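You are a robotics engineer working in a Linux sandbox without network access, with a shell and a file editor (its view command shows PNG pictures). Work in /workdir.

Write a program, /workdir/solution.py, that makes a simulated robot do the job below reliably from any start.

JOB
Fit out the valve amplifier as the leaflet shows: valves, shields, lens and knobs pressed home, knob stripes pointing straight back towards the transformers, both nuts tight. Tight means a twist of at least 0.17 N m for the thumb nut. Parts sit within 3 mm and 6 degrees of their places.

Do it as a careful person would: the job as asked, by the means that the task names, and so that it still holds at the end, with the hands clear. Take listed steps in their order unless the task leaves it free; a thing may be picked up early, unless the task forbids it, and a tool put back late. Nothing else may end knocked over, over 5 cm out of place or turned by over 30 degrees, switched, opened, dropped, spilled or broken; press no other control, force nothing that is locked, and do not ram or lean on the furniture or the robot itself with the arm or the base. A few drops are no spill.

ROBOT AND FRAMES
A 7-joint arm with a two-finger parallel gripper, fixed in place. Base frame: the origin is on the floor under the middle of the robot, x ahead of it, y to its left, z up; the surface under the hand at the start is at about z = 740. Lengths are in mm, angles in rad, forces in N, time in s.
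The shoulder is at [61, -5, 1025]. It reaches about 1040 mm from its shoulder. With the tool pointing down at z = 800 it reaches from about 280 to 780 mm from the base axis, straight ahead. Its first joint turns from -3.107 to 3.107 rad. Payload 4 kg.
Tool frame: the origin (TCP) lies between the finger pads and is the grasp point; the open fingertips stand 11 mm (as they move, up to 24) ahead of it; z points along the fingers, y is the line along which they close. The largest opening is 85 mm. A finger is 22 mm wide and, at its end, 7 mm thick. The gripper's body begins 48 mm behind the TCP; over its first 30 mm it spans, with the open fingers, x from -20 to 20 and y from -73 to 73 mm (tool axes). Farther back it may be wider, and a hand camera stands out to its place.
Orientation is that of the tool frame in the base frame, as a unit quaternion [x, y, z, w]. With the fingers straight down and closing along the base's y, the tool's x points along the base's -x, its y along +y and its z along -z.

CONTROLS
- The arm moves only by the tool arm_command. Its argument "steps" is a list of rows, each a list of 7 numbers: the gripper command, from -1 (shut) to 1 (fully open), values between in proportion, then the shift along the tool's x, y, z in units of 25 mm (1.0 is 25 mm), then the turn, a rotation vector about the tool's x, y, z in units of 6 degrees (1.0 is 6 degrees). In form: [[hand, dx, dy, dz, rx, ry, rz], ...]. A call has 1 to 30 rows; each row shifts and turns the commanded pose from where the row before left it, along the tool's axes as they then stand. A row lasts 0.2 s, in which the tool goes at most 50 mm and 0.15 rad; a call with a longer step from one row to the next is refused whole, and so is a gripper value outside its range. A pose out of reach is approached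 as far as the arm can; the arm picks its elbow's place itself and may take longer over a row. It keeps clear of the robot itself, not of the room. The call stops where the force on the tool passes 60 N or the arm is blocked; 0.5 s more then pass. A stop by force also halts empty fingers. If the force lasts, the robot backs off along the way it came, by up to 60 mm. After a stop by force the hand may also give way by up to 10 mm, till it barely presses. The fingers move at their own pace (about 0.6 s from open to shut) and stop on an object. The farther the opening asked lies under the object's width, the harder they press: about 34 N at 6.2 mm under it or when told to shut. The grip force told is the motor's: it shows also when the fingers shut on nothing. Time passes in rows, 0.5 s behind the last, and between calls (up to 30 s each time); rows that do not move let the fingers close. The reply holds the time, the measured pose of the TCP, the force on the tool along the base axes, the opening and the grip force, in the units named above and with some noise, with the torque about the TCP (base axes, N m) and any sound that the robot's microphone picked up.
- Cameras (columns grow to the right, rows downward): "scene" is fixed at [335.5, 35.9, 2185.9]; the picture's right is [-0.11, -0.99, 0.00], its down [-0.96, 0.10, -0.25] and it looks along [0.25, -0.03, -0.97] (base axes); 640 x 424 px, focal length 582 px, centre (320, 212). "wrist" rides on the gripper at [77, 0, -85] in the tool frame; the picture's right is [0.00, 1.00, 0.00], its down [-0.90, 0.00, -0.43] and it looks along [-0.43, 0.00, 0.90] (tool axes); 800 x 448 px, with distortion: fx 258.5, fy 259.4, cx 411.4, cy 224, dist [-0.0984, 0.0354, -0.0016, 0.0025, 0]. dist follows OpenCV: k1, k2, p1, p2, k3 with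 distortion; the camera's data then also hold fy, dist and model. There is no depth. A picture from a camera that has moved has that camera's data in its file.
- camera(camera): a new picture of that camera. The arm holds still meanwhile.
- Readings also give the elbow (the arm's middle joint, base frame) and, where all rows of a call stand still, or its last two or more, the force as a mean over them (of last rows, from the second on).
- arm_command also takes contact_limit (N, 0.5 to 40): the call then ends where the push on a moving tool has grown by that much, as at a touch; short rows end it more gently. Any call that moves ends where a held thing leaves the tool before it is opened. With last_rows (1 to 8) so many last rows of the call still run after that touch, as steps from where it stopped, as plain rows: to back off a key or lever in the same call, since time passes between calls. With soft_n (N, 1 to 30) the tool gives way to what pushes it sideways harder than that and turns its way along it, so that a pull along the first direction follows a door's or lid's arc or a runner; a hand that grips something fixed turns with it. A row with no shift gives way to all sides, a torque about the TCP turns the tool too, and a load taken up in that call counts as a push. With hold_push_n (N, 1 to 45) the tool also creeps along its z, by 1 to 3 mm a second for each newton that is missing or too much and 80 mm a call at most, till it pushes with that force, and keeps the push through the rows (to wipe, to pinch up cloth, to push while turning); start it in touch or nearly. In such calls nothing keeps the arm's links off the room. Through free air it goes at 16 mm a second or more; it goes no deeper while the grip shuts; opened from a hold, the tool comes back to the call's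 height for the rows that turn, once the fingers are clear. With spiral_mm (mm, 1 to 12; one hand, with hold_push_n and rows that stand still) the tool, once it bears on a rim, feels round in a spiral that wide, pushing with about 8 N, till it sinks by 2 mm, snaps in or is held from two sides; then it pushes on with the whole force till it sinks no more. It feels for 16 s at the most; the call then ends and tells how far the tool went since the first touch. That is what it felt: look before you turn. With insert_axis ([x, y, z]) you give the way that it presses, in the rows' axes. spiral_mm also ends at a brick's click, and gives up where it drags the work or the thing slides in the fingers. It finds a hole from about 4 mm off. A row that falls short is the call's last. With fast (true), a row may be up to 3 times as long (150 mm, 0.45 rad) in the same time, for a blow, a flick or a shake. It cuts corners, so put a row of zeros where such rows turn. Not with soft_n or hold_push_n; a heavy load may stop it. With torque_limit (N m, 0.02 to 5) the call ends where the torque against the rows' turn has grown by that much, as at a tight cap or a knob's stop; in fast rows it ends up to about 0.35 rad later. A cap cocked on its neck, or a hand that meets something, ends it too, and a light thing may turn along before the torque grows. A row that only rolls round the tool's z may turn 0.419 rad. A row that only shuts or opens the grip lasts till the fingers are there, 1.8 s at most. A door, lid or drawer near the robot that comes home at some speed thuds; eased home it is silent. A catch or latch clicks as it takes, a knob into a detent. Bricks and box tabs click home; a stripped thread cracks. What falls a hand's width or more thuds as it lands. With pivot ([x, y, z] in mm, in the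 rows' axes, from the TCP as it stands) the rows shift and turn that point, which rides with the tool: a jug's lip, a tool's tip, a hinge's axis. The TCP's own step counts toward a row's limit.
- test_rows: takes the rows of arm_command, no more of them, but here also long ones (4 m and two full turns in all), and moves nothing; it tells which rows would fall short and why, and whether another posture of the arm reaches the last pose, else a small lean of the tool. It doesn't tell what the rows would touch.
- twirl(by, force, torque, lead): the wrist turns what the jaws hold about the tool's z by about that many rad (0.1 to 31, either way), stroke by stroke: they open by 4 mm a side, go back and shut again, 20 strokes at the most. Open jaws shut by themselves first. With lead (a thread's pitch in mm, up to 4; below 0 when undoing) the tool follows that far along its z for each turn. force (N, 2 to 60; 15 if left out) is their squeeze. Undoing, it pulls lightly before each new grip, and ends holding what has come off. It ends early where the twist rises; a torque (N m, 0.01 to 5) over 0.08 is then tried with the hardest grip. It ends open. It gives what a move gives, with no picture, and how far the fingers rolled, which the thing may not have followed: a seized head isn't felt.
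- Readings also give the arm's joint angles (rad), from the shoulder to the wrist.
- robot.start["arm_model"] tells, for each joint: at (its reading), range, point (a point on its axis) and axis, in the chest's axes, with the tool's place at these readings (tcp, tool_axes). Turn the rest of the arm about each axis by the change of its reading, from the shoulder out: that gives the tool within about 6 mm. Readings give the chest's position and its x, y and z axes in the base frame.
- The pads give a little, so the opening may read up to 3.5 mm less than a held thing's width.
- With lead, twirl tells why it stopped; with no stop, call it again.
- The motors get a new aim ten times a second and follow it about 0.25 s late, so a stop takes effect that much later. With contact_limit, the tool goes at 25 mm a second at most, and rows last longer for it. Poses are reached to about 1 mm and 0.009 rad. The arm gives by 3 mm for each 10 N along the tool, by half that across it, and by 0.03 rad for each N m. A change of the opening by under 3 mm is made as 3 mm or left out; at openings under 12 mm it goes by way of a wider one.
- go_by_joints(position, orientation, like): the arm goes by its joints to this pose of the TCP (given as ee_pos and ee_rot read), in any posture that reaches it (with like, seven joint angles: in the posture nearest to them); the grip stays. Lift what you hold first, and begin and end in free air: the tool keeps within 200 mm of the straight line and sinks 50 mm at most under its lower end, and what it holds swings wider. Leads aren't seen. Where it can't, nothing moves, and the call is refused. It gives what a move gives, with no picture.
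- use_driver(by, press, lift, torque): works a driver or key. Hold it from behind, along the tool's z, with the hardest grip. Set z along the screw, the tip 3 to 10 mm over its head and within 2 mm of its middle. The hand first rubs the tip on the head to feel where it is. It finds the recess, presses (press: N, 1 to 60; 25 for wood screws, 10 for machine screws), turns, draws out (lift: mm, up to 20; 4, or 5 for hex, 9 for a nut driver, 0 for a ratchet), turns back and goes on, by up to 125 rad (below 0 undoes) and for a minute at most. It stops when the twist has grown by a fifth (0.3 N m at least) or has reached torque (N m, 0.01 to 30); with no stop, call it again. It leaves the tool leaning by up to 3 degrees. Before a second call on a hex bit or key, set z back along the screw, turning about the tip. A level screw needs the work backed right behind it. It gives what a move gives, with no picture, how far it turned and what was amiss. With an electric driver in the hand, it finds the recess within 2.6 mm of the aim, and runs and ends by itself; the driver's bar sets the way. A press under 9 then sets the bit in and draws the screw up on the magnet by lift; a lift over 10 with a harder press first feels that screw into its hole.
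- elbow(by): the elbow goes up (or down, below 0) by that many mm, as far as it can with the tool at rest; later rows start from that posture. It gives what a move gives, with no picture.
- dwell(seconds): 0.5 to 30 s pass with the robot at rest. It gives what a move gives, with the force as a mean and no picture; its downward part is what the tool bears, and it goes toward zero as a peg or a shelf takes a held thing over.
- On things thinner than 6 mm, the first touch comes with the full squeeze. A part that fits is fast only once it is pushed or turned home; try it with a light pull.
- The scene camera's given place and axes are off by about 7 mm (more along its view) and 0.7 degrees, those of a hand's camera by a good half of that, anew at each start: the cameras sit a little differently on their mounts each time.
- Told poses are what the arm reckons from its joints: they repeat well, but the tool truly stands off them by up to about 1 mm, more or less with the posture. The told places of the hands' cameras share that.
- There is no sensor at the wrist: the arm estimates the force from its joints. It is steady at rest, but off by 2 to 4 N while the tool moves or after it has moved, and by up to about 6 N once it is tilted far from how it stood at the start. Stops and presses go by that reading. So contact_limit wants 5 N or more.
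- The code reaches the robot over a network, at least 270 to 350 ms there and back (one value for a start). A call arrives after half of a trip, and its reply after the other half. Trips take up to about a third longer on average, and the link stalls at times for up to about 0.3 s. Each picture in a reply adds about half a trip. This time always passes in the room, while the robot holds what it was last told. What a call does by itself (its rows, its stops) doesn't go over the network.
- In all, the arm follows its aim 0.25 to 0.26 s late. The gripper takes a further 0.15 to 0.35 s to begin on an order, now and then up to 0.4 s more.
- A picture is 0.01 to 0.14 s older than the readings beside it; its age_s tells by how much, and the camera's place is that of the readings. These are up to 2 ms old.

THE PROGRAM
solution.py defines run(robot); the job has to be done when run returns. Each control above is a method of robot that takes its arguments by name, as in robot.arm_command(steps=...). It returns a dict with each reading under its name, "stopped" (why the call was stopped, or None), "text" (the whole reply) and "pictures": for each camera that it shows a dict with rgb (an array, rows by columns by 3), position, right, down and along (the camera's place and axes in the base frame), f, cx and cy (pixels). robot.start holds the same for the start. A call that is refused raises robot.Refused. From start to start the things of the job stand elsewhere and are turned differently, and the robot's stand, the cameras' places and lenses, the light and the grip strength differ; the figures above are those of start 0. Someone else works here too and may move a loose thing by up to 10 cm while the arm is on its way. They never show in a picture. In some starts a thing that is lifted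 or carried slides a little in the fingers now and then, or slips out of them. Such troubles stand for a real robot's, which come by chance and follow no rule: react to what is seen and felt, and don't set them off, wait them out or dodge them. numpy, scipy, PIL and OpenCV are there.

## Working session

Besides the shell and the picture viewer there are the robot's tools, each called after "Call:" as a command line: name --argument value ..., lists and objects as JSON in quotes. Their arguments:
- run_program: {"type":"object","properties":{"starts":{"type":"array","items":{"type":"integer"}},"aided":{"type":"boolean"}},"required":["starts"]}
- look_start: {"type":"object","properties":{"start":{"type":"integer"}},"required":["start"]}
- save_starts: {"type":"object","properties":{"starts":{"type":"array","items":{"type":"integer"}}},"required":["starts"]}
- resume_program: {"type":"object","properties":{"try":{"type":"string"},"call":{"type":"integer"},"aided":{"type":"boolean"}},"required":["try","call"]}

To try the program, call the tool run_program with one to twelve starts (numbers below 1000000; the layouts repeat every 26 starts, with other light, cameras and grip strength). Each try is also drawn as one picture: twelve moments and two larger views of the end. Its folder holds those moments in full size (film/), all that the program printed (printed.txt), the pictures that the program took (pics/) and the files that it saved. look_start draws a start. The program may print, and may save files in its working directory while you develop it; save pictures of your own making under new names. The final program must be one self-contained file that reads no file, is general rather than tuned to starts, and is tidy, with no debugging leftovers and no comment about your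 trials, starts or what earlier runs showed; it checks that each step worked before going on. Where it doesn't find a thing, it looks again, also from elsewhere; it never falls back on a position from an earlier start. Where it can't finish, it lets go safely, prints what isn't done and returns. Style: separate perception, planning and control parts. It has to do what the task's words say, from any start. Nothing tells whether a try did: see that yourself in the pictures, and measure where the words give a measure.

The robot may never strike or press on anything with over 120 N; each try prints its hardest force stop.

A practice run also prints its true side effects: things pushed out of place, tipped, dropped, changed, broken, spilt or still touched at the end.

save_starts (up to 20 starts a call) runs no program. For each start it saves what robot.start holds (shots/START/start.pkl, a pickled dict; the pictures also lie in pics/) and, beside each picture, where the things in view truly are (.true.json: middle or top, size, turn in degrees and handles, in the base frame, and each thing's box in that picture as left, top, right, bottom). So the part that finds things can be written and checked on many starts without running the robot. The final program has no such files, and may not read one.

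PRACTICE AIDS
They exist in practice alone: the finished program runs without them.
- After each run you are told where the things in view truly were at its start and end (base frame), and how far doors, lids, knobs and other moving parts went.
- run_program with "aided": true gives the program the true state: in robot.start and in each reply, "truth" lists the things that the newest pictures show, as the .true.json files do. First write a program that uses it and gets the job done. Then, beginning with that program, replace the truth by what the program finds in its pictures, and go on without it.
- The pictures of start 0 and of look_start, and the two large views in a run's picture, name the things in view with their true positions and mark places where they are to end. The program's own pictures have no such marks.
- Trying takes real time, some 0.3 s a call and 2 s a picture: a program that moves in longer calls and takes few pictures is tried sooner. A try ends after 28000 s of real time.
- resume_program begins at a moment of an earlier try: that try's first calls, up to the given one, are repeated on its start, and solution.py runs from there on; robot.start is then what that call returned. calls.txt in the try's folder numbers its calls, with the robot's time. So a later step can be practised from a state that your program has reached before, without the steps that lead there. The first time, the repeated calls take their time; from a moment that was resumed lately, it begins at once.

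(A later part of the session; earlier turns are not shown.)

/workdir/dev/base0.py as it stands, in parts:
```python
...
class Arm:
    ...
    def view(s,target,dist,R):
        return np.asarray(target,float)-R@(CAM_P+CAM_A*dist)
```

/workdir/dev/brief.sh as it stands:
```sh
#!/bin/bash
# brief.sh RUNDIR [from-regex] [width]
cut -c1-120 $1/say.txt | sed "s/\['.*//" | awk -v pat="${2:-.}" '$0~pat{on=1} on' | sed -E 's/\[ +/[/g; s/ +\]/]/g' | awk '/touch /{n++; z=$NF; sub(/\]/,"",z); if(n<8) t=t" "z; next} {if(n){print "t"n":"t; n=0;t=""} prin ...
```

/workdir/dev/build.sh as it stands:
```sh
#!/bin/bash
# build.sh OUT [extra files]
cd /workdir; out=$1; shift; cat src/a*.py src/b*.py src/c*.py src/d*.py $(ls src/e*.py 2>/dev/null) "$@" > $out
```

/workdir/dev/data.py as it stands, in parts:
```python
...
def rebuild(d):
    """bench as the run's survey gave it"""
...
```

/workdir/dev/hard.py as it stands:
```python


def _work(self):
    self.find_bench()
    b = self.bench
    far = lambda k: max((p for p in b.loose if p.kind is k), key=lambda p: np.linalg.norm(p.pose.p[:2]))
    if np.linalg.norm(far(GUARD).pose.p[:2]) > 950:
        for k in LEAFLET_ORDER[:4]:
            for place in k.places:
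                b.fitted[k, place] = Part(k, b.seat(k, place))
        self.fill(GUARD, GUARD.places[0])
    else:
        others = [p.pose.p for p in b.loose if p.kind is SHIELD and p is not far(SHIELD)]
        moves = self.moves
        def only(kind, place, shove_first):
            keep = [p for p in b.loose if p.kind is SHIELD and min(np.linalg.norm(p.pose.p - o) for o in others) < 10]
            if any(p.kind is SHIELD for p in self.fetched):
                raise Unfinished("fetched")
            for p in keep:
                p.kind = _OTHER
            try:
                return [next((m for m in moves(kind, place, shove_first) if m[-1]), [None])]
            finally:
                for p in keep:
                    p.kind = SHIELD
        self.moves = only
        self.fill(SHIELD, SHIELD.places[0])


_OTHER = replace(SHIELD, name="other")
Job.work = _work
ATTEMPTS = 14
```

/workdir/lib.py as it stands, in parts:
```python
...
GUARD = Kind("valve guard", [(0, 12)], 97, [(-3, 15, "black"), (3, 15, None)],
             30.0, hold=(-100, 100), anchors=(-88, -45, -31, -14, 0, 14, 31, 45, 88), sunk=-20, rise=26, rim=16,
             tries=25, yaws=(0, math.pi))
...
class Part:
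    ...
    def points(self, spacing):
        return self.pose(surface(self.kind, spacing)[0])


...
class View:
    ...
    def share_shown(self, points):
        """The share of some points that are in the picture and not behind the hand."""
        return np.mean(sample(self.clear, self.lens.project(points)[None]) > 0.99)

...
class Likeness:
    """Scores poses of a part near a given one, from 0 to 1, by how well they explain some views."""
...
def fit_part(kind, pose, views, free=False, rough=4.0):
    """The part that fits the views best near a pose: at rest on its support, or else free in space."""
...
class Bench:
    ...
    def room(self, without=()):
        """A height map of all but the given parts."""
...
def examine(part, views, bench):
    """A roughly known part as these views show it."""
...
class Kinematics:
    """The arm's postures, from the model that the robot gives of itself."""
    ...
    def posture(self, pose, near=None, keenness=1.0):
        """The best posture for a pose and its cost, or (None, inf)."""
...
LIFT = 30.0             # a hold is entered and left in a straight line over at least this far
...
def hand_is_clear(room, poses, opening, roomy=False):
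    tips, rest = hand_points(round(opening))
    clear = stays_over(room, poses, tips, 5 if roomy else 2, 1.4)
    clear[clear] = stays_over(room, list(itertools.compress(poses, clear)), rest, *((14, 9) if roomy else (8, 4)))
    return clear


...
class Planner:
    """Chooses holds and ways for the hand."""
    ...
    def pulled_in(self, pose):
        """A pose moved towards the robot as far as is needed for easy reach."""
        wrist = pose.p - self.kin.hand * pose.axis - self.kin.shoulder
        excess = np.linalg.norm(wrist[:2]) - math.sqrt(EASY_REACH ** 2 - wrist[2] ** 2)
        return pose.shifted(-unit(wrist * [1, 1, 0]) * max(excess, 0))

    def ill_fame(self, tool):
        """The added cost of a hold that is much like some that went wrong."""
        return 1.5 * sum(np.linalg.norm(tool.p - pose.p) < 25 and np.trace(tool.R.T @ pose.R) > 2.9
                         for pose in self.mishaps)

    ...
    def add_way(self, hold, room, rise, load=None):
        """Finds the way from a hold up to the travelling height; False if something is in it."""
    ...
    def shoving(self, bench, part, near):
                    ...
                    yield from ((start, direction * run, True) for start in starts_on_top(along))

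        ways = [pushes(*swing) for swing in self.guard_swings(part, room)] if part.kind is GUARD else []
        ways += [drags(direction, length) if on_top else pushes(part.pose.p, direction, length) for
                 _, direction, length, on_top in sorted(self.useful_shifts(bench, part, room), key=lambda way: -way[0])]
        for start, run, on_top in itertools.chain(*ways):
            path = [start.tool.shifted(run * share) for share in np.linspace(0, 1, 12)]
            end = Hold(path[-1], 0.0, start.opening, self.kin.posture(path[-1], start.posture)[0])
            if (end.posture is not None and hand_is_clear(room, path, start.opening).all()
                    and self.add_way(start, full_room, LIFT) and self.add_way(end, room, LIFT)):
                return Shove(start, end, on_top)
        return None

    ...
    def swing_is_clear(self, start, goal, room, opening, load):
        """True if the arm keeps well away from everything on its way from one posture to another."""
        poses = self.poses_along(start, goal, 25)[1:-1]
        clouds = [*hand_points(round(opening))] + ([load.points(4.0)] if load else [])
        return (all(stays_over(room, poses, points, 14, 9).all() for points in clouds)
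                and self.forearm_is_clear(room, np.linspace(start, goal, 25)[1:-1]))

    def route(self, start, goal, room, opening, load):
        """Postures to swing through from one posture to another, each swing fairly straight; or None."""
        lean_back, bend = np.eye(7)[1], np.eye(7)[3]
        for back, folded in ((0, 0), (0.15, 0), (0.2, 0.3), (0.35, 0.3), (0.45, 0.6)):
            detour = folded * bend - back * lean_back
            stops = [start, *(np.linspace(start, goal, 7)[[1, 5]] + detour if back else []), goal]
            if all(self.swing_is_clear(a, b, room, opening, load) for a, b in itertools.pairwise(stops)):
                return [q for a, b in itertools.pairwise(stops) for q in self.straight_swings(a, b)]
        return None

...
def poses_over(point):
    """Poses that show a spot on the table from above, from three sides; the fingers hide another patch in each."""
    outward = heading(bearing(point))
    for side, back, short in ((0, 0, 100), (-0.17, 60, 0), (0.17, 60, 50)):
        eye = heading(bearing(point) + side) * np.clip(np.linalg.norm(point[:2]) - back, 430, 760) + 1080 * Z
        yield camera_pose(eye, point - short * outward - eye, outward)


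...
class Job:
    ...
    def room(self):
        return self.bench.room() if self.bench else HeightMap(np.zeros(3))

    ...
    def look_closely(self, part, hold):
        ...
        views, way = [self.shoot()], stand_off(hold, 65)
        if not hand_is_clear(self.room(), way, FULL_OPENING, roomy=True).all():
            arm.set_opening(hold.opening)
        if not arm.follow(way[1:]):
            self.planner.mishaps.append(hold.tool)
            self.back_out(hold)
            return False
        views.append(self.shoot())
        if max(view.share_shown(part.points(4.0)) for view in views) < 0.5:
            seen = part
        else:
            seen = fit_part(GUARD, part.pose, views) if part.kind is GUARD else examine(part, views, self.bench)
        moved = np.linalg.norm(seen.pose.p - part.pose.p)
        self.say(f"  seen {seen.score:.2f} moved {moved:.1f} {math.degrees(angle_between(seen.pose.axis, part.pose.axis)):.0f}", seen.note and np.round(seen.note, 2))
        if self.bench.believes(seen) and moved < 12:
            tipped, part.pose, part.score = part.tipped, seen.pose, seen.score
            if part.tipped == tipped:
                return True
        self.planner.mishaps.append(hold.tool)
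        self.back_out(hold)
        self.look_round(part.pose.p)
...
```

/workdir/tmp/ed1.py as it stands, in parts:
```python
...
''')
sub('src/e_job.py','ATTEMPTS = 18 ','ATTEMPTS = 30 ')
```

View /workdir/tmp/a.png

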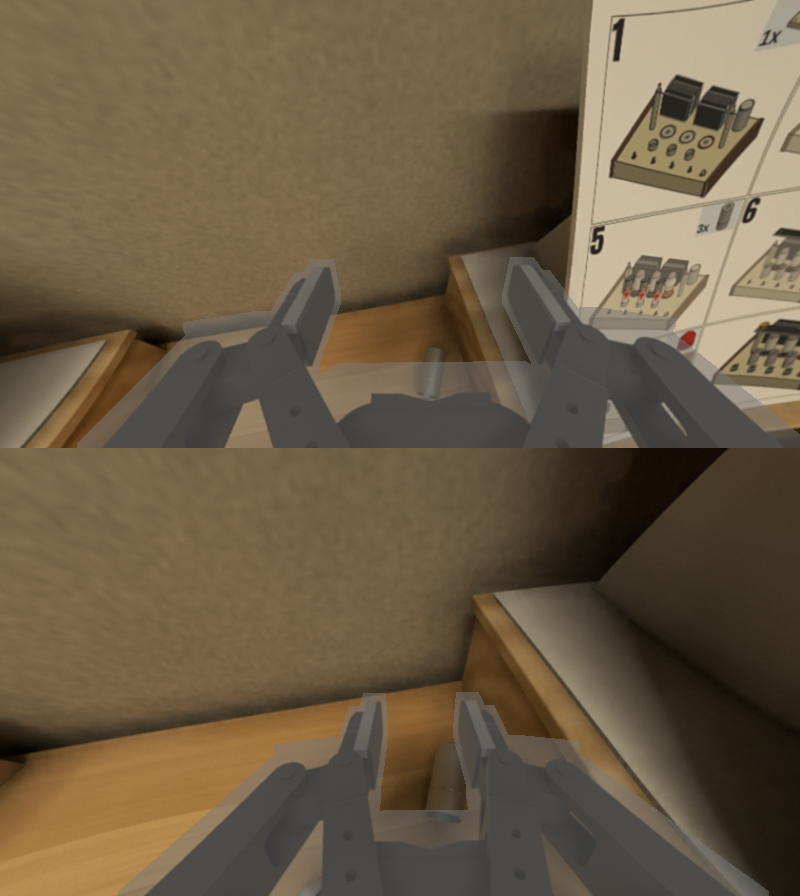

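```bash
cd /workdir && export OMP_NUM_THREADS=1 && cat > tmp/ed2.py <<'E'
import sys; sys.path.insert(0,"/workdir")
from dev.ed import sub
sub('src/e_job.py','''        if max(view.share_shown(part.points(4.0)) for view in views) < 0.5:
            seen = part
        else:
            seen = fit_part(GUARD, part.pose, views) if part.kind is GUARD else examine(part, views, self.bench)
''','''        seen, showing = part, [view for view in views if view.share_shown(part.points(4.0)) >= 0.5]
        if Likeness(part.kind, part.pose, showing).looks:
            seen = fit_part(GUARD, part.pose, views) if part.kind is GUARD else examine(part, views, self.bench)
''')
sub('src/c3_planner.py','''            if (end.posture is not None and hand_is_clear(room, path, start.opening).all()
                    and self.add_way(start, full_room, LIFT) and self.add_way(end, room, LIFT)):
''','''            if (end.posture is not None and self.ill_fame(start.tool) < 3
                    and hand_is_clear(room, path, start.opening).all()
                    and self.add_way(start, full_room, LIFT) and self.add_way(end, room, LIFT)):
''')
sub('src/c3_planner.py','''        for back, folded in ((0, 0), (0.15, 0), (0.2, 0.3), (0.35, 0.3), (0.45, 0.6)):
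            detour = folded * bend - back * lean_back
            stops = [start, *(np.linspace(start, goal, 7)[[1, 5]] + detour if back else []), goal]
''','''        detours = ((0, 0), (0.15, 0), (0.2, 0.3), (0.35, 0.3), (0.45, 0.6))
        for corners, (back, folded) in itertools.product(([1, 5], [0, 5], [1, 6], [0, 6]), detours):
            detour = folded * bend - back * lean_back
            stops = [start, *(np.linspace(start, goal, 7)[corners] + detour if back else []), goal]
''')
E
python tmp/ed2.py && dev/build.sh lib.py && cat > tmp/h7.py <<'E'
import sys,time; sys.path.insert(0,"/workdir")
from dev.data import *
b,V,st=rebuild('runs/053_start21')
pl=Planner(Kinematics(st)); room=b.room()
q=np.array([0.52,1.22,0.13,0.51,1.03,0.67,-1.34])
for pose in poses_over(np.array([980,256,754.])):
    g=pl.kin.posture(pl.pulled_in(pose),q,1.0)[0]; t=time.time(); r=pl.route(q,g,room,85,None)
    print(g.round(1),None if r is None else np.round(r,1),round(time.time()-t,2))
    for back,folded in ((0,0),(.15,0),(.2,.3),(.35,.3),(.45,.6)):
        det=folded*np.eye(7)[3]-back*np.eye(7)[1]
        print(back,folded,pl.swing_is_clear(q,q+det,room,85,None),pl.swing_is_clear(q+det,np.linspace(q,g,7)[5]+det,room,85,None))
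E
python tmp/h7.py
```

```text
[-0.1  0.7 -0.7  1.7  1.8  0.4 -1.5] [[ 0.5  1.1  0.1  0.5  1.   0.7 -1.3]
 [-0.   0.6 -0.5  1.5  1.6  0.4 -1.5]
 [-0.1  0.7 -0.7  1.7  1.8  0.4 -1.5]] 0.08
0 0 True False
0.15 0 True True
0.2 0.3 False True
0.35 0.3 True True
0.45 0.6 True True
[ 0.1  0.7  0.1  1.7 -2.2  0.6  2. ] [[ 0.5  1.1  0.1  0.5  1.   0.7 -1.3]
 [ 0.3  0.8  0.1  1.  -0.3  0.6  0.1]
 [ 0.1  0.6  0.1  1.5 -1.7  0.6  1.5]
 [ 0.1  0.7  0.1  1.7 -2.2  0.6  2. ]] 0.01
0 0 True False
0.15 0 True True
0.2 0.3 False True
0.35 0.3 True True
0.45 0.6 True True
[ 0.6  0.7 -0.   1.7  1.9  0.5 -1.8] [[ 0.6  0.7 -0.   1.7  1.9  0.5 -1.8]] 0.0
0 0 True True
0.15 0 True True
0.2 0.3 False True
0.35 0.3 True True
0.45 0.6 True True
```

```bash
cd /workdir && dev/build.sh solution.py dev/wrap.py
```

```text
(no output)
```

Call:
run_program --starts '[139,151,154,146,153,155,148,133]' --aided true

```text
start 139: the program ran to its end; ended at 2247 s after 884 calls; force stops 0; side effects: none; picture: runs/054_start139/film.png
truly, at the start (base frame, mm): valve amplifier middle [675.0, -10.0, 821.0], turned -90.0 degrees; valve guard middle [734.0, -376.0, 757.0], turned -113.0 degrees; small valve middle [583.0, 430.0, 750.0], turned 101.0 degrees; small valve middle [499.0, 120.0, 750.0], turned 140.0 degrees; small valve middle [479.0, -53.0, 750.0], turned -178.0 degrees; output valve middle [843.0, 338.0, 755.0], turned 86.0 degrees; output valve middle [713.0, 201.0, 755.0], turned 36.0 degrees; rectifier valve middle [440.0, 42.0, 758.0], turned 84.0 degrees; valve shield middle [424.0, 178.0, 754.0], turned 51.0 degrees; valve shield middle [882.0, 248.0, 754.0], turned -133.0 degrees; valve shield middle [788.0, 404.0, 754.0], turned -21.0 degrees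; amplifier knob middle [524.0, -224.0, 748.0], turned -81.0 degrees; amplifier knob middle [518.0, -306.0, 748.0], turned -171.0 degrees; amplifier knob middle [529.0, -348.0, 748.0], turned -97.0 degrees; amplifier knob middle [626.0, -448.0, 748.0], turned 40.0 degrees; lamp lens middle [559.0, -422.0, 748.0], turned 177.0 degrees
truly, at the end (base frame, mm): valve amplifier middle [675.0, -10.0, 821.0], turned -90.0 degrees; valve guard middle [688.0, -10.0, 889.0], turned -90.0 degrees; small valve middle [634.0, 5.0, 814.0], turned 79.0 degrees; small valve middle [634.0, -54.0, 813.0], turned 164.0 degrees; output valve middle [687.0, -10.0, 829.0], turned 108.0 degrees; output valve middle [687.0, 52.0, 829.0], turned 123.0 degrees; rectifier valve middle [687.0, -72.0, 831.0], turned 82.0 degrees; valve shield middle [633.0, 65.0, 819.0], turned 116.0 degrees; valve shield middle [633.0, 5.0, 819.0], turned -47.0 degrees; valve shield middle [633.0, -55.0, 819.0], turned -155.0 degrees; amplifier knob middle [590.0, 98.0, 803.0], turned -90.0 degrees; amplifier knob middle [590.0, -88.0, 803.0], turned -90.0 degrees; amplifier knob middle [590.0, 36.0, 803.0], turned -90.0 degrees; amplifier knob middle [590.0, -26.0, 803.0], turned -91.0 degrees; lamp lens middle [590.0, -134.0, 802.0], turned -153.0 degrees; thumb nut middle [687.0, -122.0, 899.0], turned 76.0 degrees
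All parts are fitted and both nuts are tight.

start 151: the program ran to its end; ended at 1916 s after 704 calls; force stops 0; side effects: none; picture: runs/054_start151/film.png
truly, at the start (base frame, mm): valve amplifier middle [725.0, -10.0, 821.0], turned -90.0 degrees; valve guard middle [783.0, -322.0, 757.0], turned -88.0 degrees; small valve middle [568.0, 276.0, 750.0], turned 116.0 degrees; small valve middle [663.0, 440.0, 750.0], turned -9.0 degrees; small valve middle [562.0, 107.0, 750.0], turned 43.0 degrees; output valve middle [574.0, 408.0, 755.0], turned 109.0 degrees; output valve middle [490.0, -16.0, 755.0], turned -89.0 degrees; rectifier valve middle [762.0, 333.0, 758.0], turned 137.0 degrees; valve shield middle [534.0, 189.0, 754.0], turned -153.0 degrees; valve shield middle [974.0, 239.0, 754.0], turned -26.0 degrees; valve shield middle [910.0, 344.0, 754.0], turned -147.0 degrees; amplifier knob middle [531.0, -159.0, 748.0], turned 97.0 degrees; amplifier knob middle [520.0, -221.0, 748.0], turned -104.0 degrees; amplifier knob middle [690.0, -203.0, 748.0], turned -69.0 degrees; amplifier knob middle [557.0, -271.0, 748.0], turned -25.0 degrees; lamp lens middle [561.0, -367.0, 748.0], turned 173.0 degrees
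truly, at the end (base frame, mm): valve amplifier middle [725.0, -10.0, 821.0], turned -90.0 degrees; valve guard middle [737.0, -10.0, 889.0], turned -90.0 degrees; small valve middle [683.0, -55.0, 813.0], turned 57.0 degrees; small valve middle [683.0, 5.0, 813.0], turned 113.0 degrees; output valve middle [737.0, -10.0, 829.0], turned 107.0 degrees; output valve middle [737.0, 52.0, 829.0], turned 137.0 degrees; rectifier valve middle [737.0, -72.0, 831.0], turned 101.0 degrees; valve shield middle [683.0, 65.0, 819.0], turned 157.0 degrees; valve shield middle [683.0, 5.0, 819.0], turned 75.0 degrees; valve shield middle [683.0, -55.0, 819.0], turned -120.0 degrees; amplifier knob middle [640.0, 98.0, 803.0], turned -90.0 degrees; amplifier knob middle [640.0, -88.0, 803.0], turned -89.0 degrees; amplifier knob middle [640.0, -26.0, 803.0], turned -90.0 degrees; amplifier knob middle [640.0, 36.0, 803.0], turned -88.0 degrees; lamp lens middle [640.0, -134.0, 802.0], turned -172.0 degrees; thumb nut middle [737.0, -122.0, 899.0], turned 97.0 degrees
All parts are fitted and both nuts are tight.

start 154: the program ran to its end; ended at 1991 s after 745 calls; force stops 0; side effects: none; picture: runs/054_start154/film.png
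truly, at the start (base frame, mm): valve amplifier middle [625.0, -260.0, 821.0], turned -90.0 degrees; valve guard middle [708.0, -596.0, 757.0], turned -97.0 degrees; small valve middle [752.0, -44.0, 750.0], turned 131.0 degrees; small valve middle [608.0, -61.0, 750.0], turned -106.0 degrees; small valve middle [497.0, 62.0, 750.0], turned -49.0 degrees; output valve middle [743.0, 24.0, 755.0], turned -103.0 degrees; output valve middle [463.0, 110.0, 755.0], turned -108.0 degrees; rectifier valve middle [409.0, -189.0, 758.0], turned -22.0 degrees; valve shield middle [719.0, 167.0, 754.0], turned -165.0 degrees; valve shield middle [448.0, 67.0, 754.0], turned 81.0 degrees; valve shield middle [436.0, -16.0, 754.0], turned 146.0 degrees; amplifier knob middle [524.0, -454.0, 748.0], turned -22.0 degrees; amplifier knob middle [440.0, -509.0, 748.0], turned -141.0 degrees; amplifier knob middle [636.0, -675.0, 748.0], turned -141.0 degrees; amplifier knob middle [513.0, -546.0, 748.0], turned -43.0 degrees; lamp lens middle [481.0, -698.0, 748.0], turned 152.0 degrees
truly, at the end (base frame, mm): valve amplifier middle [625.0, -260.0, 821.0], turned -90.0 degrees; valve guard middle [637.0, -261.0, 889.0], turned -90.0 degrees; small valve middle [584.0, -185.0, 813.0], turned 57.0 degrees; small valve middle [584.0, -245.0, 813.0], turned 101.0 degrees; small valve middle [582.0, -305.0, 813.0], turned 133.0 degrees; output valve middle [638.0, -198.0, 829.0], turned 77.0 degrees; output valve middle [637.0, -260.0, 829.0], turned 75.0 degrees; rectifier valve middle [637.0, -323.0, 831.0], turned 90.0 degrees; valve shield middle [583.0, -185.0, 819.0], turned 124.0 degrees; valve shield middle [583.0, -245.0, 819.0], turned -177.0 degrees; valve shield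 middle [583.0, -305.0, 819.0], turned -154.0 degrees; amplifier knob middle [540.0, -276.0, 803.0], turned -90.0 degrees; amplifier knob middle [540.0, -338.0, 803.0], turned -91.0 degrees; amplifier knob middle [540.0, -152.0, 803.0], turned -90.0 degrees; amplifier knob middle [540.0, -214.0, 803.0], turned -91.0 degrees; lamp lens middle [540.0, -384.0, 802.0], turned -161.0 degrees
All parts are fitted and both nuts are tight.

start 146: the program ran to its end; ended at 2074 s after 827 calls; force stops 0; side effects: none; picture: runs/054_start146/film.png
truly, at the start (base frame, mm): valve amplifier middle [625.0, -360.0, 821.0], turned -90.0 degrees; valve guard middle [695.0, -689.0, 757.0], turned -116.0 degrees; small valve middle [674.0, -118.0, 750.0], turned -67.0 degrees; small valve middle [763.0, -110.0, 750.0], turned 127.0 degrees; small valve middle [638.0, 123.0, 750.0], turned 166.0 degrees; output valve middle [581.0, 96.0, 755.0], turned -106.0 degrees; output valve middle [440.0, -389.0, 755.0], turned 76.0 degrees; rectifier valve middle [716.0, 103.0, 758.0], turned -84.0 degrees; valve shield middle [738.0, 26.0, 754.0], turned 76.0 degrees; valve shield middle [400.0, -15.0, 754.0], turned 32.0 degrees; valve shield middle [459.0, -226.0, 754.0], turned -74.0 degrees; amplifier knob middle [561.0, -569.0, 748.0], turned 134.0 degrees; amplifier knob middle [485.0, -560.0, 748.0], turned -129.0 degrees; amplifier knob middle [469.0, -668.0, 748.0], turned -109.0 degrees; amplifier knob middle [404.0, -758.0, 748.0], turned 93.0 degrees; lamp lens middle [565.0, -700.0, 748.0], turned -137.0 degrees
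truly, at the end (base frame, mm): valve amplifier middle [625.0, -360.0, 821.0], turned -90.0 degrees; valve guard middle [637.0, -360.0, 889.0], turned -90.0 degrees; small valve middle [582.0, -345.0, 813.0], turned 113.0 degrees; small valve middle [583.0, -285.0, 813.0], turned 128.0 degrees; small valve middle [583.0, -405.0, 813.0], turned 146.0 degrees; output valve middle [637.0, -360.0, 829.0], turned 107.0 degrees; output valve middle [638.0, -298.0, 829.0], turned 115.0 degrees; rectifier valve middle [637.0, -422.0, 831.0], turned 105.0 degrees; valve shield middle [583.0, -285.0, 819.0], turned 124.0 degrees; valve shield middle [583.0, -405.0, 819.0], turned -131.0 degrees; valve shield middle [583.0, -345.0, 819.0], turned 162.0 degrees; amplifier knob middle [540.0, -376.0, 803.0], turned -90.0 degrees; amplifier knob middle [540.0, -438.0, 803.0], turned -92.0 degrees; amplifier knob middle [540.0, -314.0, 803.0], turned -89.0 degrees; amplifier knob middle [540.0, -252.0, 803.0], turned -89.0 degrees; lamp lens middle [540.0, -484.0, 802.0], turned -77.0 degrees
All parts are fitted and both nuts are tight.

start 153: the program ran to its end; ended at 2052 s after 794 calls; force stops 0; side effects: none; picture: runs/054_start153/film.png
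truly, at the start (base frame, mm): valve amplifier middle [704.0, 5.0, 821.0], turned 6.0 degrees; valve guard middle [777.0, -268.0, 757.0], turned -113.0 degrees; small valve middle [740.0, 247.0, 772.0], turned 132.0 degrees; small valve middle [875.0, 224.0, 750.0], turned 49.0 degrees; small valve middle [637.0, 232.0, 750.0], turned 164.0 degrees; output valve middle [766.0, 451.0, 755.0], turned 91.0 degrees; output valve middle [796.0, 225.0, 755.0], turned -164.0 degrees; rectifier valve middle [592.0, 450.0, 758.0], turned 140.0 degrees; valve shield middle [533.0, 316.0, 754.0], turned 177.0 degrees; valve shield middle [882.0, 288.0, 754.0], turned -31.0 degrees; valve shield middle [836.0, 353.0, 754.0], turned 5.0 degrees; amplifier knob middle [670.0, -231.0, 748.0], turned -85.0 degrees; amplifier knob middle [674.0, -182.0, 748.0], turned -132.0 degrees; amplifier knob middle [553.0, -292.0, 748.0], turned -52.0 degrees; amplifier knob middle [669.0, -495.0, 748.0], turned -56.0 degrees; lamp lens middle [639.0, -398.0, 748.0], turned -86.0 degrees
truly, at the end (base frame, mm): valve amplifier middle [704.0, 5.0, 821.0], turned 6.0 degrees; valve guard middle [702.0, 18.0, 889.0], turned 6.0 degrees; small valve middle [694.0, -38.0, 813.0], turned -139.0 degrees; small valve middle [634.0, -45.0, 813.0], turned 67.0 degrees; output valve middle [703.0, 17.0, 829.0], turned 173.0 degrees; output valve middle [641.0, 11.0, 829.0], turned -123.0 degrees; rectifier valve middle [765.0, 24.0, 831.0], turned -105.0 degrees; valve shield middle [753.0, -32.0, 819.0], turned -105.0 degrees; valve shield middle [634.0, -45.0, 819.0], turned -131.0 degrees; valve shield middle [694.0, -38.0, 819.0], turned -47.0 degrees; amplifier knob middle [667.0, -84.0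, 803.0], turned 5.0 degrees; amplifier knob middle [729.0, -77.0, 803.0], turned 7.0 degrees; amplifier knob middle [791.0, -71.0, 803.0], turned 8.0 degrees; amplifier knob middle [606.0, -91.0, 803.0], turned 7.0 degrees; lamp lens middle [836.0, -66.0, 802.0], turned -64.0 degrees; thumb nut middle [591.0, 5.0, 899.0], turned -87.0 degrees
All parts are fitted and both nuts are tight.

start 155: the program ran to its end; ended at 1957 s after 766 calls; force stops 0; side effects: none; picture: runs/054_start155/film.png
truly, at the start (base frame, mm): valve amplifier middle [526.0, -32.0, 821.0], turned 10.0 degrees; valve guard middle [652.0, -347.0, 757.0], turned -79.0 degrees; small valve middle [683.0, 150.0, 750.0], turned 164.0 degrees; small valve middle [445.0, 277.0, 750.0], turned -58.0 degrees; small valve middle [680.0, 210.0, 750.0], turned 6.0 degrees; output valve middle [590.0, 415.0, 755.0], turned -118.0 degrees; output valve middle [481.0, 236.0, 755.0], turned -109.0 degrees; rectifier valve middle [919.0, 271.0, 758.0], turned -85.0 degrees; valve shield middle [763.0, 176.0, 754.0], turned -180.0 degrees; valve shield middle [773.0, 406.0, 754.0], turned 64.0 degrees; valve shield middle [747.0, 239.0, 754.0], turned 39.0 degrees; amplifier knob middle [556.0, -212.0, 748.0], turned -42.0 degrees; amplifier knob middle [441.0, -221.0, 748.0], turned 80.0 degrees; amplifier knob middle [538.0, -409.0, 748.0], turned 162.0 degrees; amplifier knob middle [578.0, -507.0, 748.0], turned 131.0 degrees; lamp lens middle [643.0, -557.0, 748.0], turned -46.0 degrees
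truly, at the end (base frame, mm): valve amplifier middle [526.0, -32.0, 821.0], turned 10.0 degrees; valve guard middle [523.0, -20.0, 889.0], turned 10.0 degrees; small valve middle [459.0, -86.0, 813.0], turned 55.0 degrees; output valve middle [524.0, -20.0, 829.0], turned 8.0 degrees; rectifier valve middle [585.0, -10.0, 831.0], turned -170.0 degrees; valve shield middle [577.0, -66.0, 819.0], turned -120.0 degrees; valve shield middle [459.0, -86.0, 819.0], turned -111.0 degrees; valve shield middle [518.0, -76.0, 819.0], turned -80.0 degrees; amplifier knob middle [556.0, -113.0, 803.0], turned 10.0 degrees; amplifier knob middle [617.0, -102.0, 803.0], turned 10.0 degrees; amplifier knob middle [495.0, -123.0, 803.0], turned 10.0 degrees; amplifier knob middle [434.0, -134.0, 803.0], turned 10.0 degrees; lamp lens middle [663.0, -95.0, 802.0], turned 23.0 degrees; thumb nut middle [414.0, -39.0, 899.0], turned -135.0 degrees; thumb nut middle [634.0, -1.0, 899.0], turned 98.0 degrees; leaflet middle [923.0, -73.0, 983.0], turned -89.0 degrees
All parts are fitted and both nuts are tight.

start 148: the program ran to its end; ended at 2016 s after 753 calls; force stops 0; side effects: none; picture: runs/054_start148/film.png
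truly, at the start (base frame, mm): valve amplifier middle [625.0, -160.0, 821.0], turned -90.0 degrees; valve guard middle [682.0, -478.0, 757.0], turned -85.0 degrees; small valve middle [460.0, 112.0, 750.0], turned -77.0 degrees; small valve middle [479.0, -171.0, 750.0], turned -25.0 degrees; small valve middle [521.0, 276.0, 750.0], turned 17.0 degrees; output valve middle [418.0, -63.0, 755.0], turned 167.0 degrees; output valve middle [686.0, 323.0, 755.0], turned -97.0 degrees; rectifier valve middle [670.0, 187.0, 758.0], turned 60.0 degrees; valve shield middle [715.0, 245.0, 754.0], turned -14.0 degrees; valve shield middle [855.0, 120.0, 754.0], turned -166.0 degrees; valve shield middle [774.0, 88.0, 754.0], turned -27.0 degrees; amplifier knob middle [532.0, -364.0, 748.0], turned -31.0 degrees; amplifier knob middle [405.0, -338.0, 748.0], turned -154.0 degrees; amplifier knob middle [485.0, -531.0, 748.0], turned -103.0 degrees; amplifier knob middle [568.0, -515.0, 748.0], turned 155.0 degrees; lamp lens middle [551.0, -596.0, 748.0], turned 148.0 degrees
truly, at the end (base frame, mm): valve amplifier middle [625.0, -160.0, 821.0], turned -90.0 degrees; valve guard middle [638.0, -159.0, 889.0], turned -90.0 degrees; small valve middle [583.0, -205.0, 813.0], turned 162.0 degrees; small valve middle [583.0, -145.0, 813.0], turned 104.0 degrees; small valve middle [583.0, -85.0, 813.0], turned 32.0 degrees; output valve middle [637.0, -160.0, 829.0], turned 107.0 degrees; output valve middle [637.0, -98.0, 829.0], turned 89.0 degrees; rectifier valve middle [637.0, -222.0, 831.0], turned 90.0 degrees; valve shield middle [583.0, -205.0, 819.0], turned -90.0 degrees; valve shield middle [583.0, -85.0, 819.0], turned 138.0 degrees; valve shield middle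 [583.0, -145.0, 819.0], turned 139.0 degrees; amplifier knob middle [540.0, -176.0, 803.0], turned -90.0 degrees; amplifier knob middle [540.0, -238.0, 803.0], turned -92.0 degrees; amplifier knob middle [540.0, -114.0, 803.0], turned -91.0 degrees; amplifier knob middle [540.0, -52.0, 803.0], turned -89.0 degrees; lamp lens middle [540.0, -284.0, 802.0], turned 163.0 degrees
All parts are fitted and both nuts are tight.

start 133: the program ran to its end; ended at 1840 s after 715 calls; force stops 0; side effects: none; picture: runs/054_start133/film.png
truly, at the start (base frame, mm): valve amplifier middle [675.0, -60.0, 821.0], turned -90.0 degrees; valve guard middle [778.0, -415.0, 757.0], turned -92.0 degrees; small valve middle [533.0, 168.0, 750.0], turned 11.0 degrees; small valve middle [618.0, 392.0, 750.0], turned -129.0 degrees; small valve middle [742.0, 312.0, 750.0], turned 143.0 degrees; output valve middle [834.0, 396.0, 755.0], turned 115.0 degrees; output valve middle [776.0, 182.0, 755.0], turned -96.0 degrees; rectifier valve middle [451.0, 279.0, 758.0], turned 25.0 degrees; valve shield middle [786.0, 274.0, 754.0], turned -40.0 degrees; valve shield middle [448.0, 93.0, 754.0], turned -114.0 degrees; valve shield middle [463.0, 24.0, 754.0], turned 16.0 degrees; amplifier knob middle [493.0, -151.0, 748.0], turned -172.0 degrees; amplifier knob middle [606.0, -313.0, 748.0], turned -117.0 degrees; amplifier knob middle [666.0, -374.0, 748.0], turned -171.0 degrees; amplifier knob middle [686.0, -443.0, 748.0], turned -86.0 degrees; lamp lens middle [609.0, -497.0, 748.0], turned 84.0 degrees
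truly, at the end (base frame, mm): valve amplifier middle [675.0, -60.0, 821.0], turned -90.0 degrees; valve guard middle [687.0, -59.0, 889.0], turned -90.0 degrees; small valve middle [632.0, -105.0, 814.0], turned 33.0 degrees; small valve middle [633.0, -45.0, 813.0], turned 60.0 degrees; small valve middle [633.0, 15.0, 813.0], turned 35.0 degrees; output valve middle [687.0, 2.0, 829.0], turned -177.0 degrees; output valve middle [687.0, -60.0, 829.0], turned 48.0 degrees; rectifier valve middle [687.0, -122.0, 831.0], turned 16.0 degrees; valve shield middle [633.0, 15.0, 819.0], turned 135.0 degrees; valve shield middle [633.0, -105.0, 819.0], turned -127.0 degrees; valve shield middle [633.0, -45.0, 819.0], turned 159.0 degrees; amplifier knob middle [590.0, -138.0, 803.0], turned -91.0 degrees; amplifier knob middle [590.0, -76.0, 803.0], turned -90.0 degrees; amplifier knob middle [590.0, 48.0, 803.0], turned -90.0 degrees; amplifier knob middle [590.0, -14.0, 803.0], turned -89.0 degrees; lamp lens middle [590.0, -184.0, 802.0], turned 115.0 degrees
All parts are fitted and both nuts are tight.
```

```bash
cd /workdir && export OMP_NUM_THREADS=1; cat tmp/odd.py; python tmp/odd.py runs/054_* | cut -c1-900; python tmp/h2.py | grep "^054"
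```

```text
import sys,re,subprocess
for d in sys.argv[1:]:
    out=subprocess.run(['dev/brief.sh',d,'.','2000'],capture_output=True,text=True).stdout.splitlines()
    print('==',d)
    for l in out:
        l=re.sub(r'twirl \[[^\]]*\] ','w',l); l=re.sub(r';?\d+ stripe ','/',l); l=re.sub(r'\d+ spiral \[\S+ \S+ (\S+)\] (.)\w+',r'S\1\2',l)
        l=re.sub(r't1: ','',l)
        n=l.count('F;')+l.count('F/'); m=re.search(r'seen (\S+) (\S+)',l)
        odd=any(k in l for k in('lost','touched','shove','search','no route','refused')) or n>(2 if 'knob' in l or 'nut' in l or 'guard' in l else 1) or (m and (float(m[1])<.5 or float(m[2])>8)) or ('gap' not in l)
        if odd: print(l[:330])
== runs/054_start133
39 output valve (0, 12) fit [775. 178.] 0 4.4;seen 0.82 2.6 3 None;gap 0.2;50 refused [0.3 0.7 -0.2 1.2 0.7 0.7 -0.9] [0.2 0.4 -0. 1.9 1.6 0.5 1.1];6.9;p-1.7T
199 small valve (-15, -42) fit [617. 389.] 0 6.9;seen 0.76 1.6 1 None;gap -0.2;212 refused [0.8 0.8 0.1 0.9 0.3 1.3 -1.5] [0.5 0.5 0.2 2.1 1.8 0.9 0.5];6.5;p0.T
245 small valve (-75, -42) fit [444. 289.] 0 5.3;seen 0.84 0.6 1 None;gap -0.2;259 refused [1.3 0.8 0.2 1.4 0.8 1.6 -2.3] [0.3 0.5 0. 1.5 0.6 0.9 1.8];6.4;p-0.9T
274 valve shield (45, -42) fit [449. 92.] 0 5.0;seen 0.78 1.1 4 None;gap -0.8;11.2;p11.2F;10.9;p11.F;10.9;p10.9F;11.3;p11.2F;11.3;p11.2F;11.3;p11.4F;10.9;p11.1F;11.1;p11.4F;10.9;p10.7F;11.;p11.F;10.7;p11.2F;11.1;p-3.7T
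384 valve shield (-15, -42) fit [461. 22.] 0 7.0;seen 0.81 0.8 1 None;gap 0.0;399 refused [0.1 0.5 0.2 1.7 1.1 1.2 -1.1] [-0.1 0.3 -0.2 2.3 2.4 0.6 0.5];0.4;p-1.1T

== runs/054_start139
286 valve shield (-75, -42) fit [424. 177.] 0 4.8;seen 0.85 0.3 2 None;gap -0.1;11.7;p11.7F;11.8;p11.8F;1.;p-0.1T
344 valve shield (45, -42) fit [446. 281.] 0 4.8;seen 0.84 9.0 2 None;gap -0.1;14.7;p14.7F;14.4;p14.7F;14.;p14.1F;13.9;p13.9F;14.2;p14.1F;14.3;p14.2F;14.;p13.9F;13.2;p13.2F;10.8;p-12.4T
431 valve shield (-15, -42) shove [882. 250.] 0 0;seen 0.74 0.9 3 None;444 shoved [0.8 0.3 7.8]
454 valve shield (-15, -42) shove [891. 243.] 0 0;seen 0.67 1.1 1 None;465 shoved [-0.2 0.2 2.1]
475 valve shield (-15, -42) shove [881. 252.] 0 0;seen 0.77 0.6 4 None;485 shoved [0.1 -1.2 3.6]
495 valve shield (-15, -42) shove [870. 262.] 0 0;seen 0.89 0.0 0 None;505 shoved [-1.6 -0.9 -0.1]
515 valve shield (-15, -42) shove [798. 193.] 0 0;seen 0.87 1.4 0 None;525 shoved [-0.2 0.4 5.8]
552 valve shield search

== runs/054_start146
68 output valve (-62, 12) fit [441. -389.] 0 6.7;seen 0.88 1.4 1 None;gap 1.0;81 lost 0.0 [448. -380. 1001.]
222 small valve (-75, -42) fetch [763. -109.] 0 5.7;seen 0.78 2.3 2 None;gap -0.5;235 lost 0.0 [744. -114. 1001.]
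318 valve shield (-15, -42) fit [460. -225.] 0 7.9;seen 0.83 1.2 1 None;gap -0.9;11.2;p11.1F;11.;p11.3F;11.2;p10.9F;11.2;p11.F;11.;p11.2F;10.9;p11.3F;11.;p10.7F;11.;p10.9F;0.3;p-0.9T
402 valve shield (-75, -42) fit [736. 26.] 0 5.2;seen 0.90 2.4 1 None;gap -0.4;416 refused [0.3 1. 0.1 0.5 0.3 1.7 -2.] [0.1 0.6 0.2 2. 1.7 0.9 0.6];11.7;p11.8F;1.5;p-0.1T
438 valve guard (0, 12) shove [694. -688.] 0 0;seen 0.60 1.1 0 None;450 shoved [-0. 0.7 0.3]
485 valve guard (0, 12) fit [394. -251.] 0 3.2;seen 0.92 0.3 0 None;gap -0.1;496 lost 0.0 [396. -250. 1000.]
504 valve guard (0, 12) fit [393. -250.] 0 3.2;seen 0.92 0.2 0 None;gap -0.1;516 lost 0.0 [396. -249. 1001.]
567 thumb nut (112, 12) fit [441. -480.] 0 3.4;seen 0.89 0.3 0 [0.89 0.68 0.06];gap 0.0;579 lost 0.0 [441. -478. 954.]

== runs/054_start148
146 rectifier valve (62, 12) fit [670. 185.] 0 7.6;seen 0.82 2.0 2 None;gap 0.0;159 refused [0.1 1. -0.1 0.5 -0.2 1.8 2.4] [-0.3 0.8 -0. 1.3 -1.1 1.4 1.];9.2;p0.6T
196 small valve (45, -42) fit [395. 340.] 0 5.3;seen 0.82 4.8 179 None;201 plan lost
230 small valve (-15, -42) fit [481. -172.] 0 7.2;seen 0.80 1.4 3 None;gap -0.2;243 refused [-1.1 0.6 -0.2 1.6 -0.7 1.4 2.4] [-0.6 0.3 0. 1.8 -0.8 0.8 -1.6];7.6;p0.2T
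405 valve shield (-75, -42) fit [335. -464.] 0 4.1;seen 0.78 0.8 0 None;gap -0.2;417 refused [-0.5 0.9 0.2 1.1 0.7 1.7 -2.1] [-0.1 0.3 -0.2 1.8 0.7 0.8 1.8];12.7;p12.7F;13.;p12.7F;12.7;p12.6F;12.5;p12.6F;12.5;p12.6F;12.7;p12.8F;12.6;p12.4F;1.9;p0.3T

== runs/054_start151
193 small valve (-75, -42) fit [494. 50.] 0 4.9;seen 0.83 2.9 1 None;gap -0.5;12.2;p11.5F;S5.9F;12.;p12.2F;S-0.1T
274 small valve (-15, -42) fit [662. 439.] 0 5.7;seen 0.78 1.6 0 None;gap 0.0;288 refused [0.3 0.8 -0.2 1. -0.5 1. 1.2] [-0. 0.4 0.2 2. -1.8 0.4 -1.];7.9;p0.8T
335 valve shield (45, -42) fit [910. 345.] 0 3.9;seen 0.72 1.6 3 None;gap -0.2;349 refused [0.3 1.1 0. 0.5 -0.3 0.8 0.3] [-0.4 0.6 0. 1.5 -0.9 1. -1.4];12.;p11.9F;1.2;p-1.T
370 valve shield (-15, -42) shove [972. 238.] 0 0;seen 0.70 1.4 1 None;384 shoved [0.3 0.6 5.9]

== runs/054_start153
57 output valve (0, 12) fit [494. -405.] 0 4.1;seen 0.78 1.2 2 None;gap 0.2;71 refused [-1.2 1. -0.2 0.8 -0.7 1.7 2.] [-0.3 1. -0.2 0.5 -0.5 1.8 -1.3];9.3;p1.1T
87 output valve (-62, 12) shove [795. 223.] 0 0;seen 0.76 2.4 2 None;97 shoved [-0. -0.7 6.3]
192 small valve (45, -42) fit [740. 247.] 0 2.5;seen 0.63 5.2 3 None;gap -0.5;-0.4;p-4.3F;4.5;p-4.3F;laid [0.2 -0.2 -1.8];265 amp [0.08 -0.13 0.] 0.01
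341 small valve (-75, -42) shove [639. 231.] 0 0;seen 0.75 1.2 5 None;352 shoved [0.2 0.4 5.5]

== runs/054_start154
40 output valve (0, 12) fit [464. 109.] 0 8.0;seen 0.79 1.2 1 None;gap 0.4;11.5;p11.3F;11.5;p11.3F;9.2;p0.4T
113 rectifier valve (62, 12) fit [411. -190.] 0 6.0;seen 0.80 0.3 0 None;gap 0.2;12.3;p12.2F;12.5;p12.6F;12.4;p11.7F;9.9;p1.T
168 small valve (45, -42) shove [499. 62.] 0 0;seen 0.71 4.2 3 None;178 shoved [0.2 0.9 0.2]
185 small valve (45, -42) fit [502. 34.] 0 7.6;seen 0.78 2.5 0 None;gap 0.0;10.9;p10.4F;S-0.2F;10.4;p10.1F;S-3.5T
217 small valve (-15, -42) shove [608. -59.] 0 0;seen 0.62 2.2 2 None;229 shoved [0.4 -0. 5.9]
239 small valve (-15, -42) shove [608. -65.] 0 0;seen 0.81 1.4 3 None;249 shoved [0.2 -0.3 -0.6]
302 small valve (-75, -42) shove [755. -44.] 0 0;seen 0.76 2.4 1 None;316 shoved [0.8 -2. 0.6]
326 small valve (-75, -42) shove [801. -17.] 0 0;seen 0.79 1.3 0 None;336 shoved [1.3 0.8 1.2]
444 valve shield (-75, -42) fit [721. 169.] 0 4.8;seen 0.74 0.8 7 None;gap -0.3;14.1;p13.2F;13.8;p13.1F;14.1;p13.8F;3.2;p1.6T

== runs/054_start155
39 output valve (0, 12) fit [480. 234.] 0 4.5;seen 0.75 2.2 1 None;gap 0.2;50 lost 0.0 [471. 239. 999.]
87 output valve (-62, 12) fit [590. 414.] 0 6.8;seen 0.83 2.3 0 None;gap 1.0;100 lost 0.0 [583. 407. 933.]
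108 output valve (-62, 12) fit [633. 407.] 0 5.3;seen 0.83 0.9 0 None;gap 0.6;119 lost 0.0 [624. 406. 930.]
215 small valve (-15, -42) shove [682. 151.] 0 0;seen 0.61 0.5 5 None;227 shoved [-0.2 -0.8 5.9]
263 small valve (-75, -42) shove [678. 210.] 0 0;seen 0.52 2.1 11 None;275 shoved [-0.1 -0.2 5.8]
285 small valve (-75, -42) shove [689. 212.] 0 0;seen 0.73 2.0 1 None;294 shoved [0.1 -0.3 -1.2]
304 small valve (-75, -42) shove [684. 166.] 0 0;seen 0.61 3.5 1 None;314 shoved [-0.2 -0.3 5.9]
324 small valve (-75, -42) fit [698. 168.] 0 5.5;seen 0.81 0.8 1 None;gap -0.5;335 refused [0. 1. -0.1 0.5 -0.3 1.7 1.6] [-0.9 0.8 -0.2 1.5 -0.7 1.7 -0.7];7.3;p-0.T
368 valve shield (45, -42) fit [396. 419.] 0 3.8;seen 0.71 12.5 2 None

054_start133 155 small valve op 55 skew 12 along -15 side -9 lean 31 roll -0.12 cost 8.1 gap -0.2
054_start146 233 small valve op 45 skew -27 along -12 side -1 lean 22 roll -0.01 cost 5.7 gap -0.5
054_start146 469 valve guard op 79 skew 24 along -21 side 0 lean 38 roll 0.0 cost 7.0 gap -0.1
054_start148 387 valve shield op 63 skew 34 along -15 side 0 lean 31 roll 0.12 cost 6.0 gap -0.2
054_start151 409 valve shield op 53 skew -78 along -15 side 8 lean 67 roll 0.0 cost 8.7 gap -0.9
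054_start153 447 valve shield op 62 skew 67 along 3 side 0 lean 38 roll 0.12 cost 5.9 gap -0.4
```

```bash
cd /workdir && python dev/clean.py tmp/clean.py && cat dev/clean.py && wc -l tmp/clean.py && python tmp/unused.py tmp/clean.py; awk 'length>120' tmp/clean.py; cat src/a1_base.py; sed -n 45,200p src/a2_things.py
```

```text
"""Builds the final file from src without the development output."""
import glob, re, sys
s = "".join(open(f).read() for f in sorted(glob.glob("/workdir/src/[a-e]*.py")))
def cut(a, b=""):
    global s
    assert s.count(a) == 1, (s.count(a), a)
    s = s.replace(a, b)
cut('''    def say(self, *words):
        print(*words)

''')
cut('''        if not route:
            self.say("  no route", arm.joints.round(1), goal.round(1))
''')
cut('''        else:
            self.say("  touched", (arm.pose.p - plan.grip.tool.p).round(1))
''')
cut('''            tool = arm.pose
            if part.flat:''', '''            if part.flat:''')
cut("    note: tuple = None\n")
s = re.sub(r"^ *self\.say\(.*\n", "", s, flags=re.M)
s = re.sub(r"^ *lying\.note = .*\n", "", s, flags=re.M)
assert "say(" not in s
open(sys.argv[1], "w").write(s)
2478 tmp/clean.py
once: ['__matmul__']
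"""Fits out the valve amplifier: valves, shields, guard, nuts, knobs and lens.

The file has five parts: descriptions of the things, perception, planning, control and the job.
Lengths are in mm and forces in N; angles are in rad unless a name or a comment says degrees.
"""
import functools
import itertools
import math
from dataclasses import dataclass, field, replace

import cv2
import numpy as np
from scipy.optimize import least_squares
from scipy.spatial.transform import Rotation

# ======================================================================================
# Geometry and descriptions of the things
# ======================================================================================

X, Y, Z = np.eye(3)


def unit(v):
    v = np.asarray(v, float)
    return v / np.maximum(np.linalg.norm(v, axis=-1, keepdims=True), 1e-12)


def heading(angle):
    return np.array([math.cos(angle), math.sin(angle), 0.0])


def bearing(v):
    return math.atan2(v[1], v[0])


def wrap(angle):
    return (angle + math.pi) % math.tau - math.pi


def turn(axis, angle):
    """Rotation matrices about one axis; the angle may be an array."""
    x, y, z = axis
    cross = np.array([[0, -z, y], [z, 0, -x], [-y, x, 0]])
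    angle = np.asarray(angle, float)[..., None, None]
    return np.eye(3) + np.sin(angle) * cross + (1 - np.cos(angle)) * (cross @ cross)


def axes_from(z, x):
    """The frame with this z axis whose x axis is nearest to the given one."""
    z = unit(z)
    x = unit(x - np.dot(x, z) * z)
    return np.column_stack([x, np.cross(z, x), z])


def angle_between(a, b):
    return math.acos(np.clip(np.dot(unit(a), unit(b)), -1, 1))


class Pose:
    """A rigid placement: rotation matrix R and position p."""

    def __init__(self, R, p):
        self.R, self.p = np.asarray(R, float), np.asarray(p, float)

    def __matmul__(self, other):
        return Pose(self.R @ other.R, self.R @ other.p + self.p)

    def __call__(self, points):
        return np.asarray(points, float) @ self.R.T + self.p

    def inverse(self):
        return Pose(self.R.T, -self.R.T @ self.p)

    def shifted(self, by):
        return Pose(self.R, self.p + by)

    def at_height(self, z):
        return Pose(self.R, [*self.p[:2], z])

    def turned(self, rotation_vector, about):
        R = Rotation.from_rotvec(rotation_vector).as_matrix()
        return Pose(R @ self.R, about + R @ (self.p - about))

    @property
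    def axis(self):
        return self.R[:, 2]

def both_sides(points):
    return np.vstack([points, points * [1, -1, 1]])


# ---- The amplifier: origin in the middle of its deck, x to the right, y to the back ----

TABLE_Z = 740.0
DECK_HEIGHT = 52.0
DECK_Z = TABLE_Z + DECK_HEIGHT
RINGS = [(-62, 12), (0, 12), (62, 12)]
COLLARS = [(-75, -42), (-15, -42), (45, -42)]
DIALS = [(-108, -85), (-46, -85), (16, -85), (78, -85)]
POSTS = [(-112, 12), (112, 12)]
LAMP = (124, -85)
TRANSFORMERS = [(-70, 77), (30, 77)]
DECK_BLOCKS = [(TRANSFORMERS, 41, 26, 67), ([(113, 76)], 16, 16, 61), (POSTS, 6, 6, 94), (POSTS, 3, 3, 110),
               (COLLARS, 12, 12, 12), (DIALS + [LAMP], 4, 4, 13)]      # places, half sizes and height


# ---- The valve rack: origin in the middle of its top ----

RACK_SIZE = (200.0, 110.0, 18.0)
RACK_HOLES = [(x, 30, 10.5) for x in (-77.5, -15.5, 46.5)] + [(x, -30, 7) for x in (-46.5, 15.5, 77.5)]


# ---- The riser: origin over the front of its legs, in the middle of its top, y to the back ----

RISER_Z = 850.0
RISER_HALF_WIDTH, RISER_OVERHANG = 226.0, 6.0
RISER_OPENING = (204.0, 17.0)       # the half width between its legs, and how far under its top that begins
LEAFLET_SIZE = (420.0, 148.0, 262.0)        # it leans back on the riser
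BENCH_HALF_WIDTH, BENCH_DEPTH = 680.0, 545.0        # the stretch of table before the riser
WALL_DEPTH = 200.0
```

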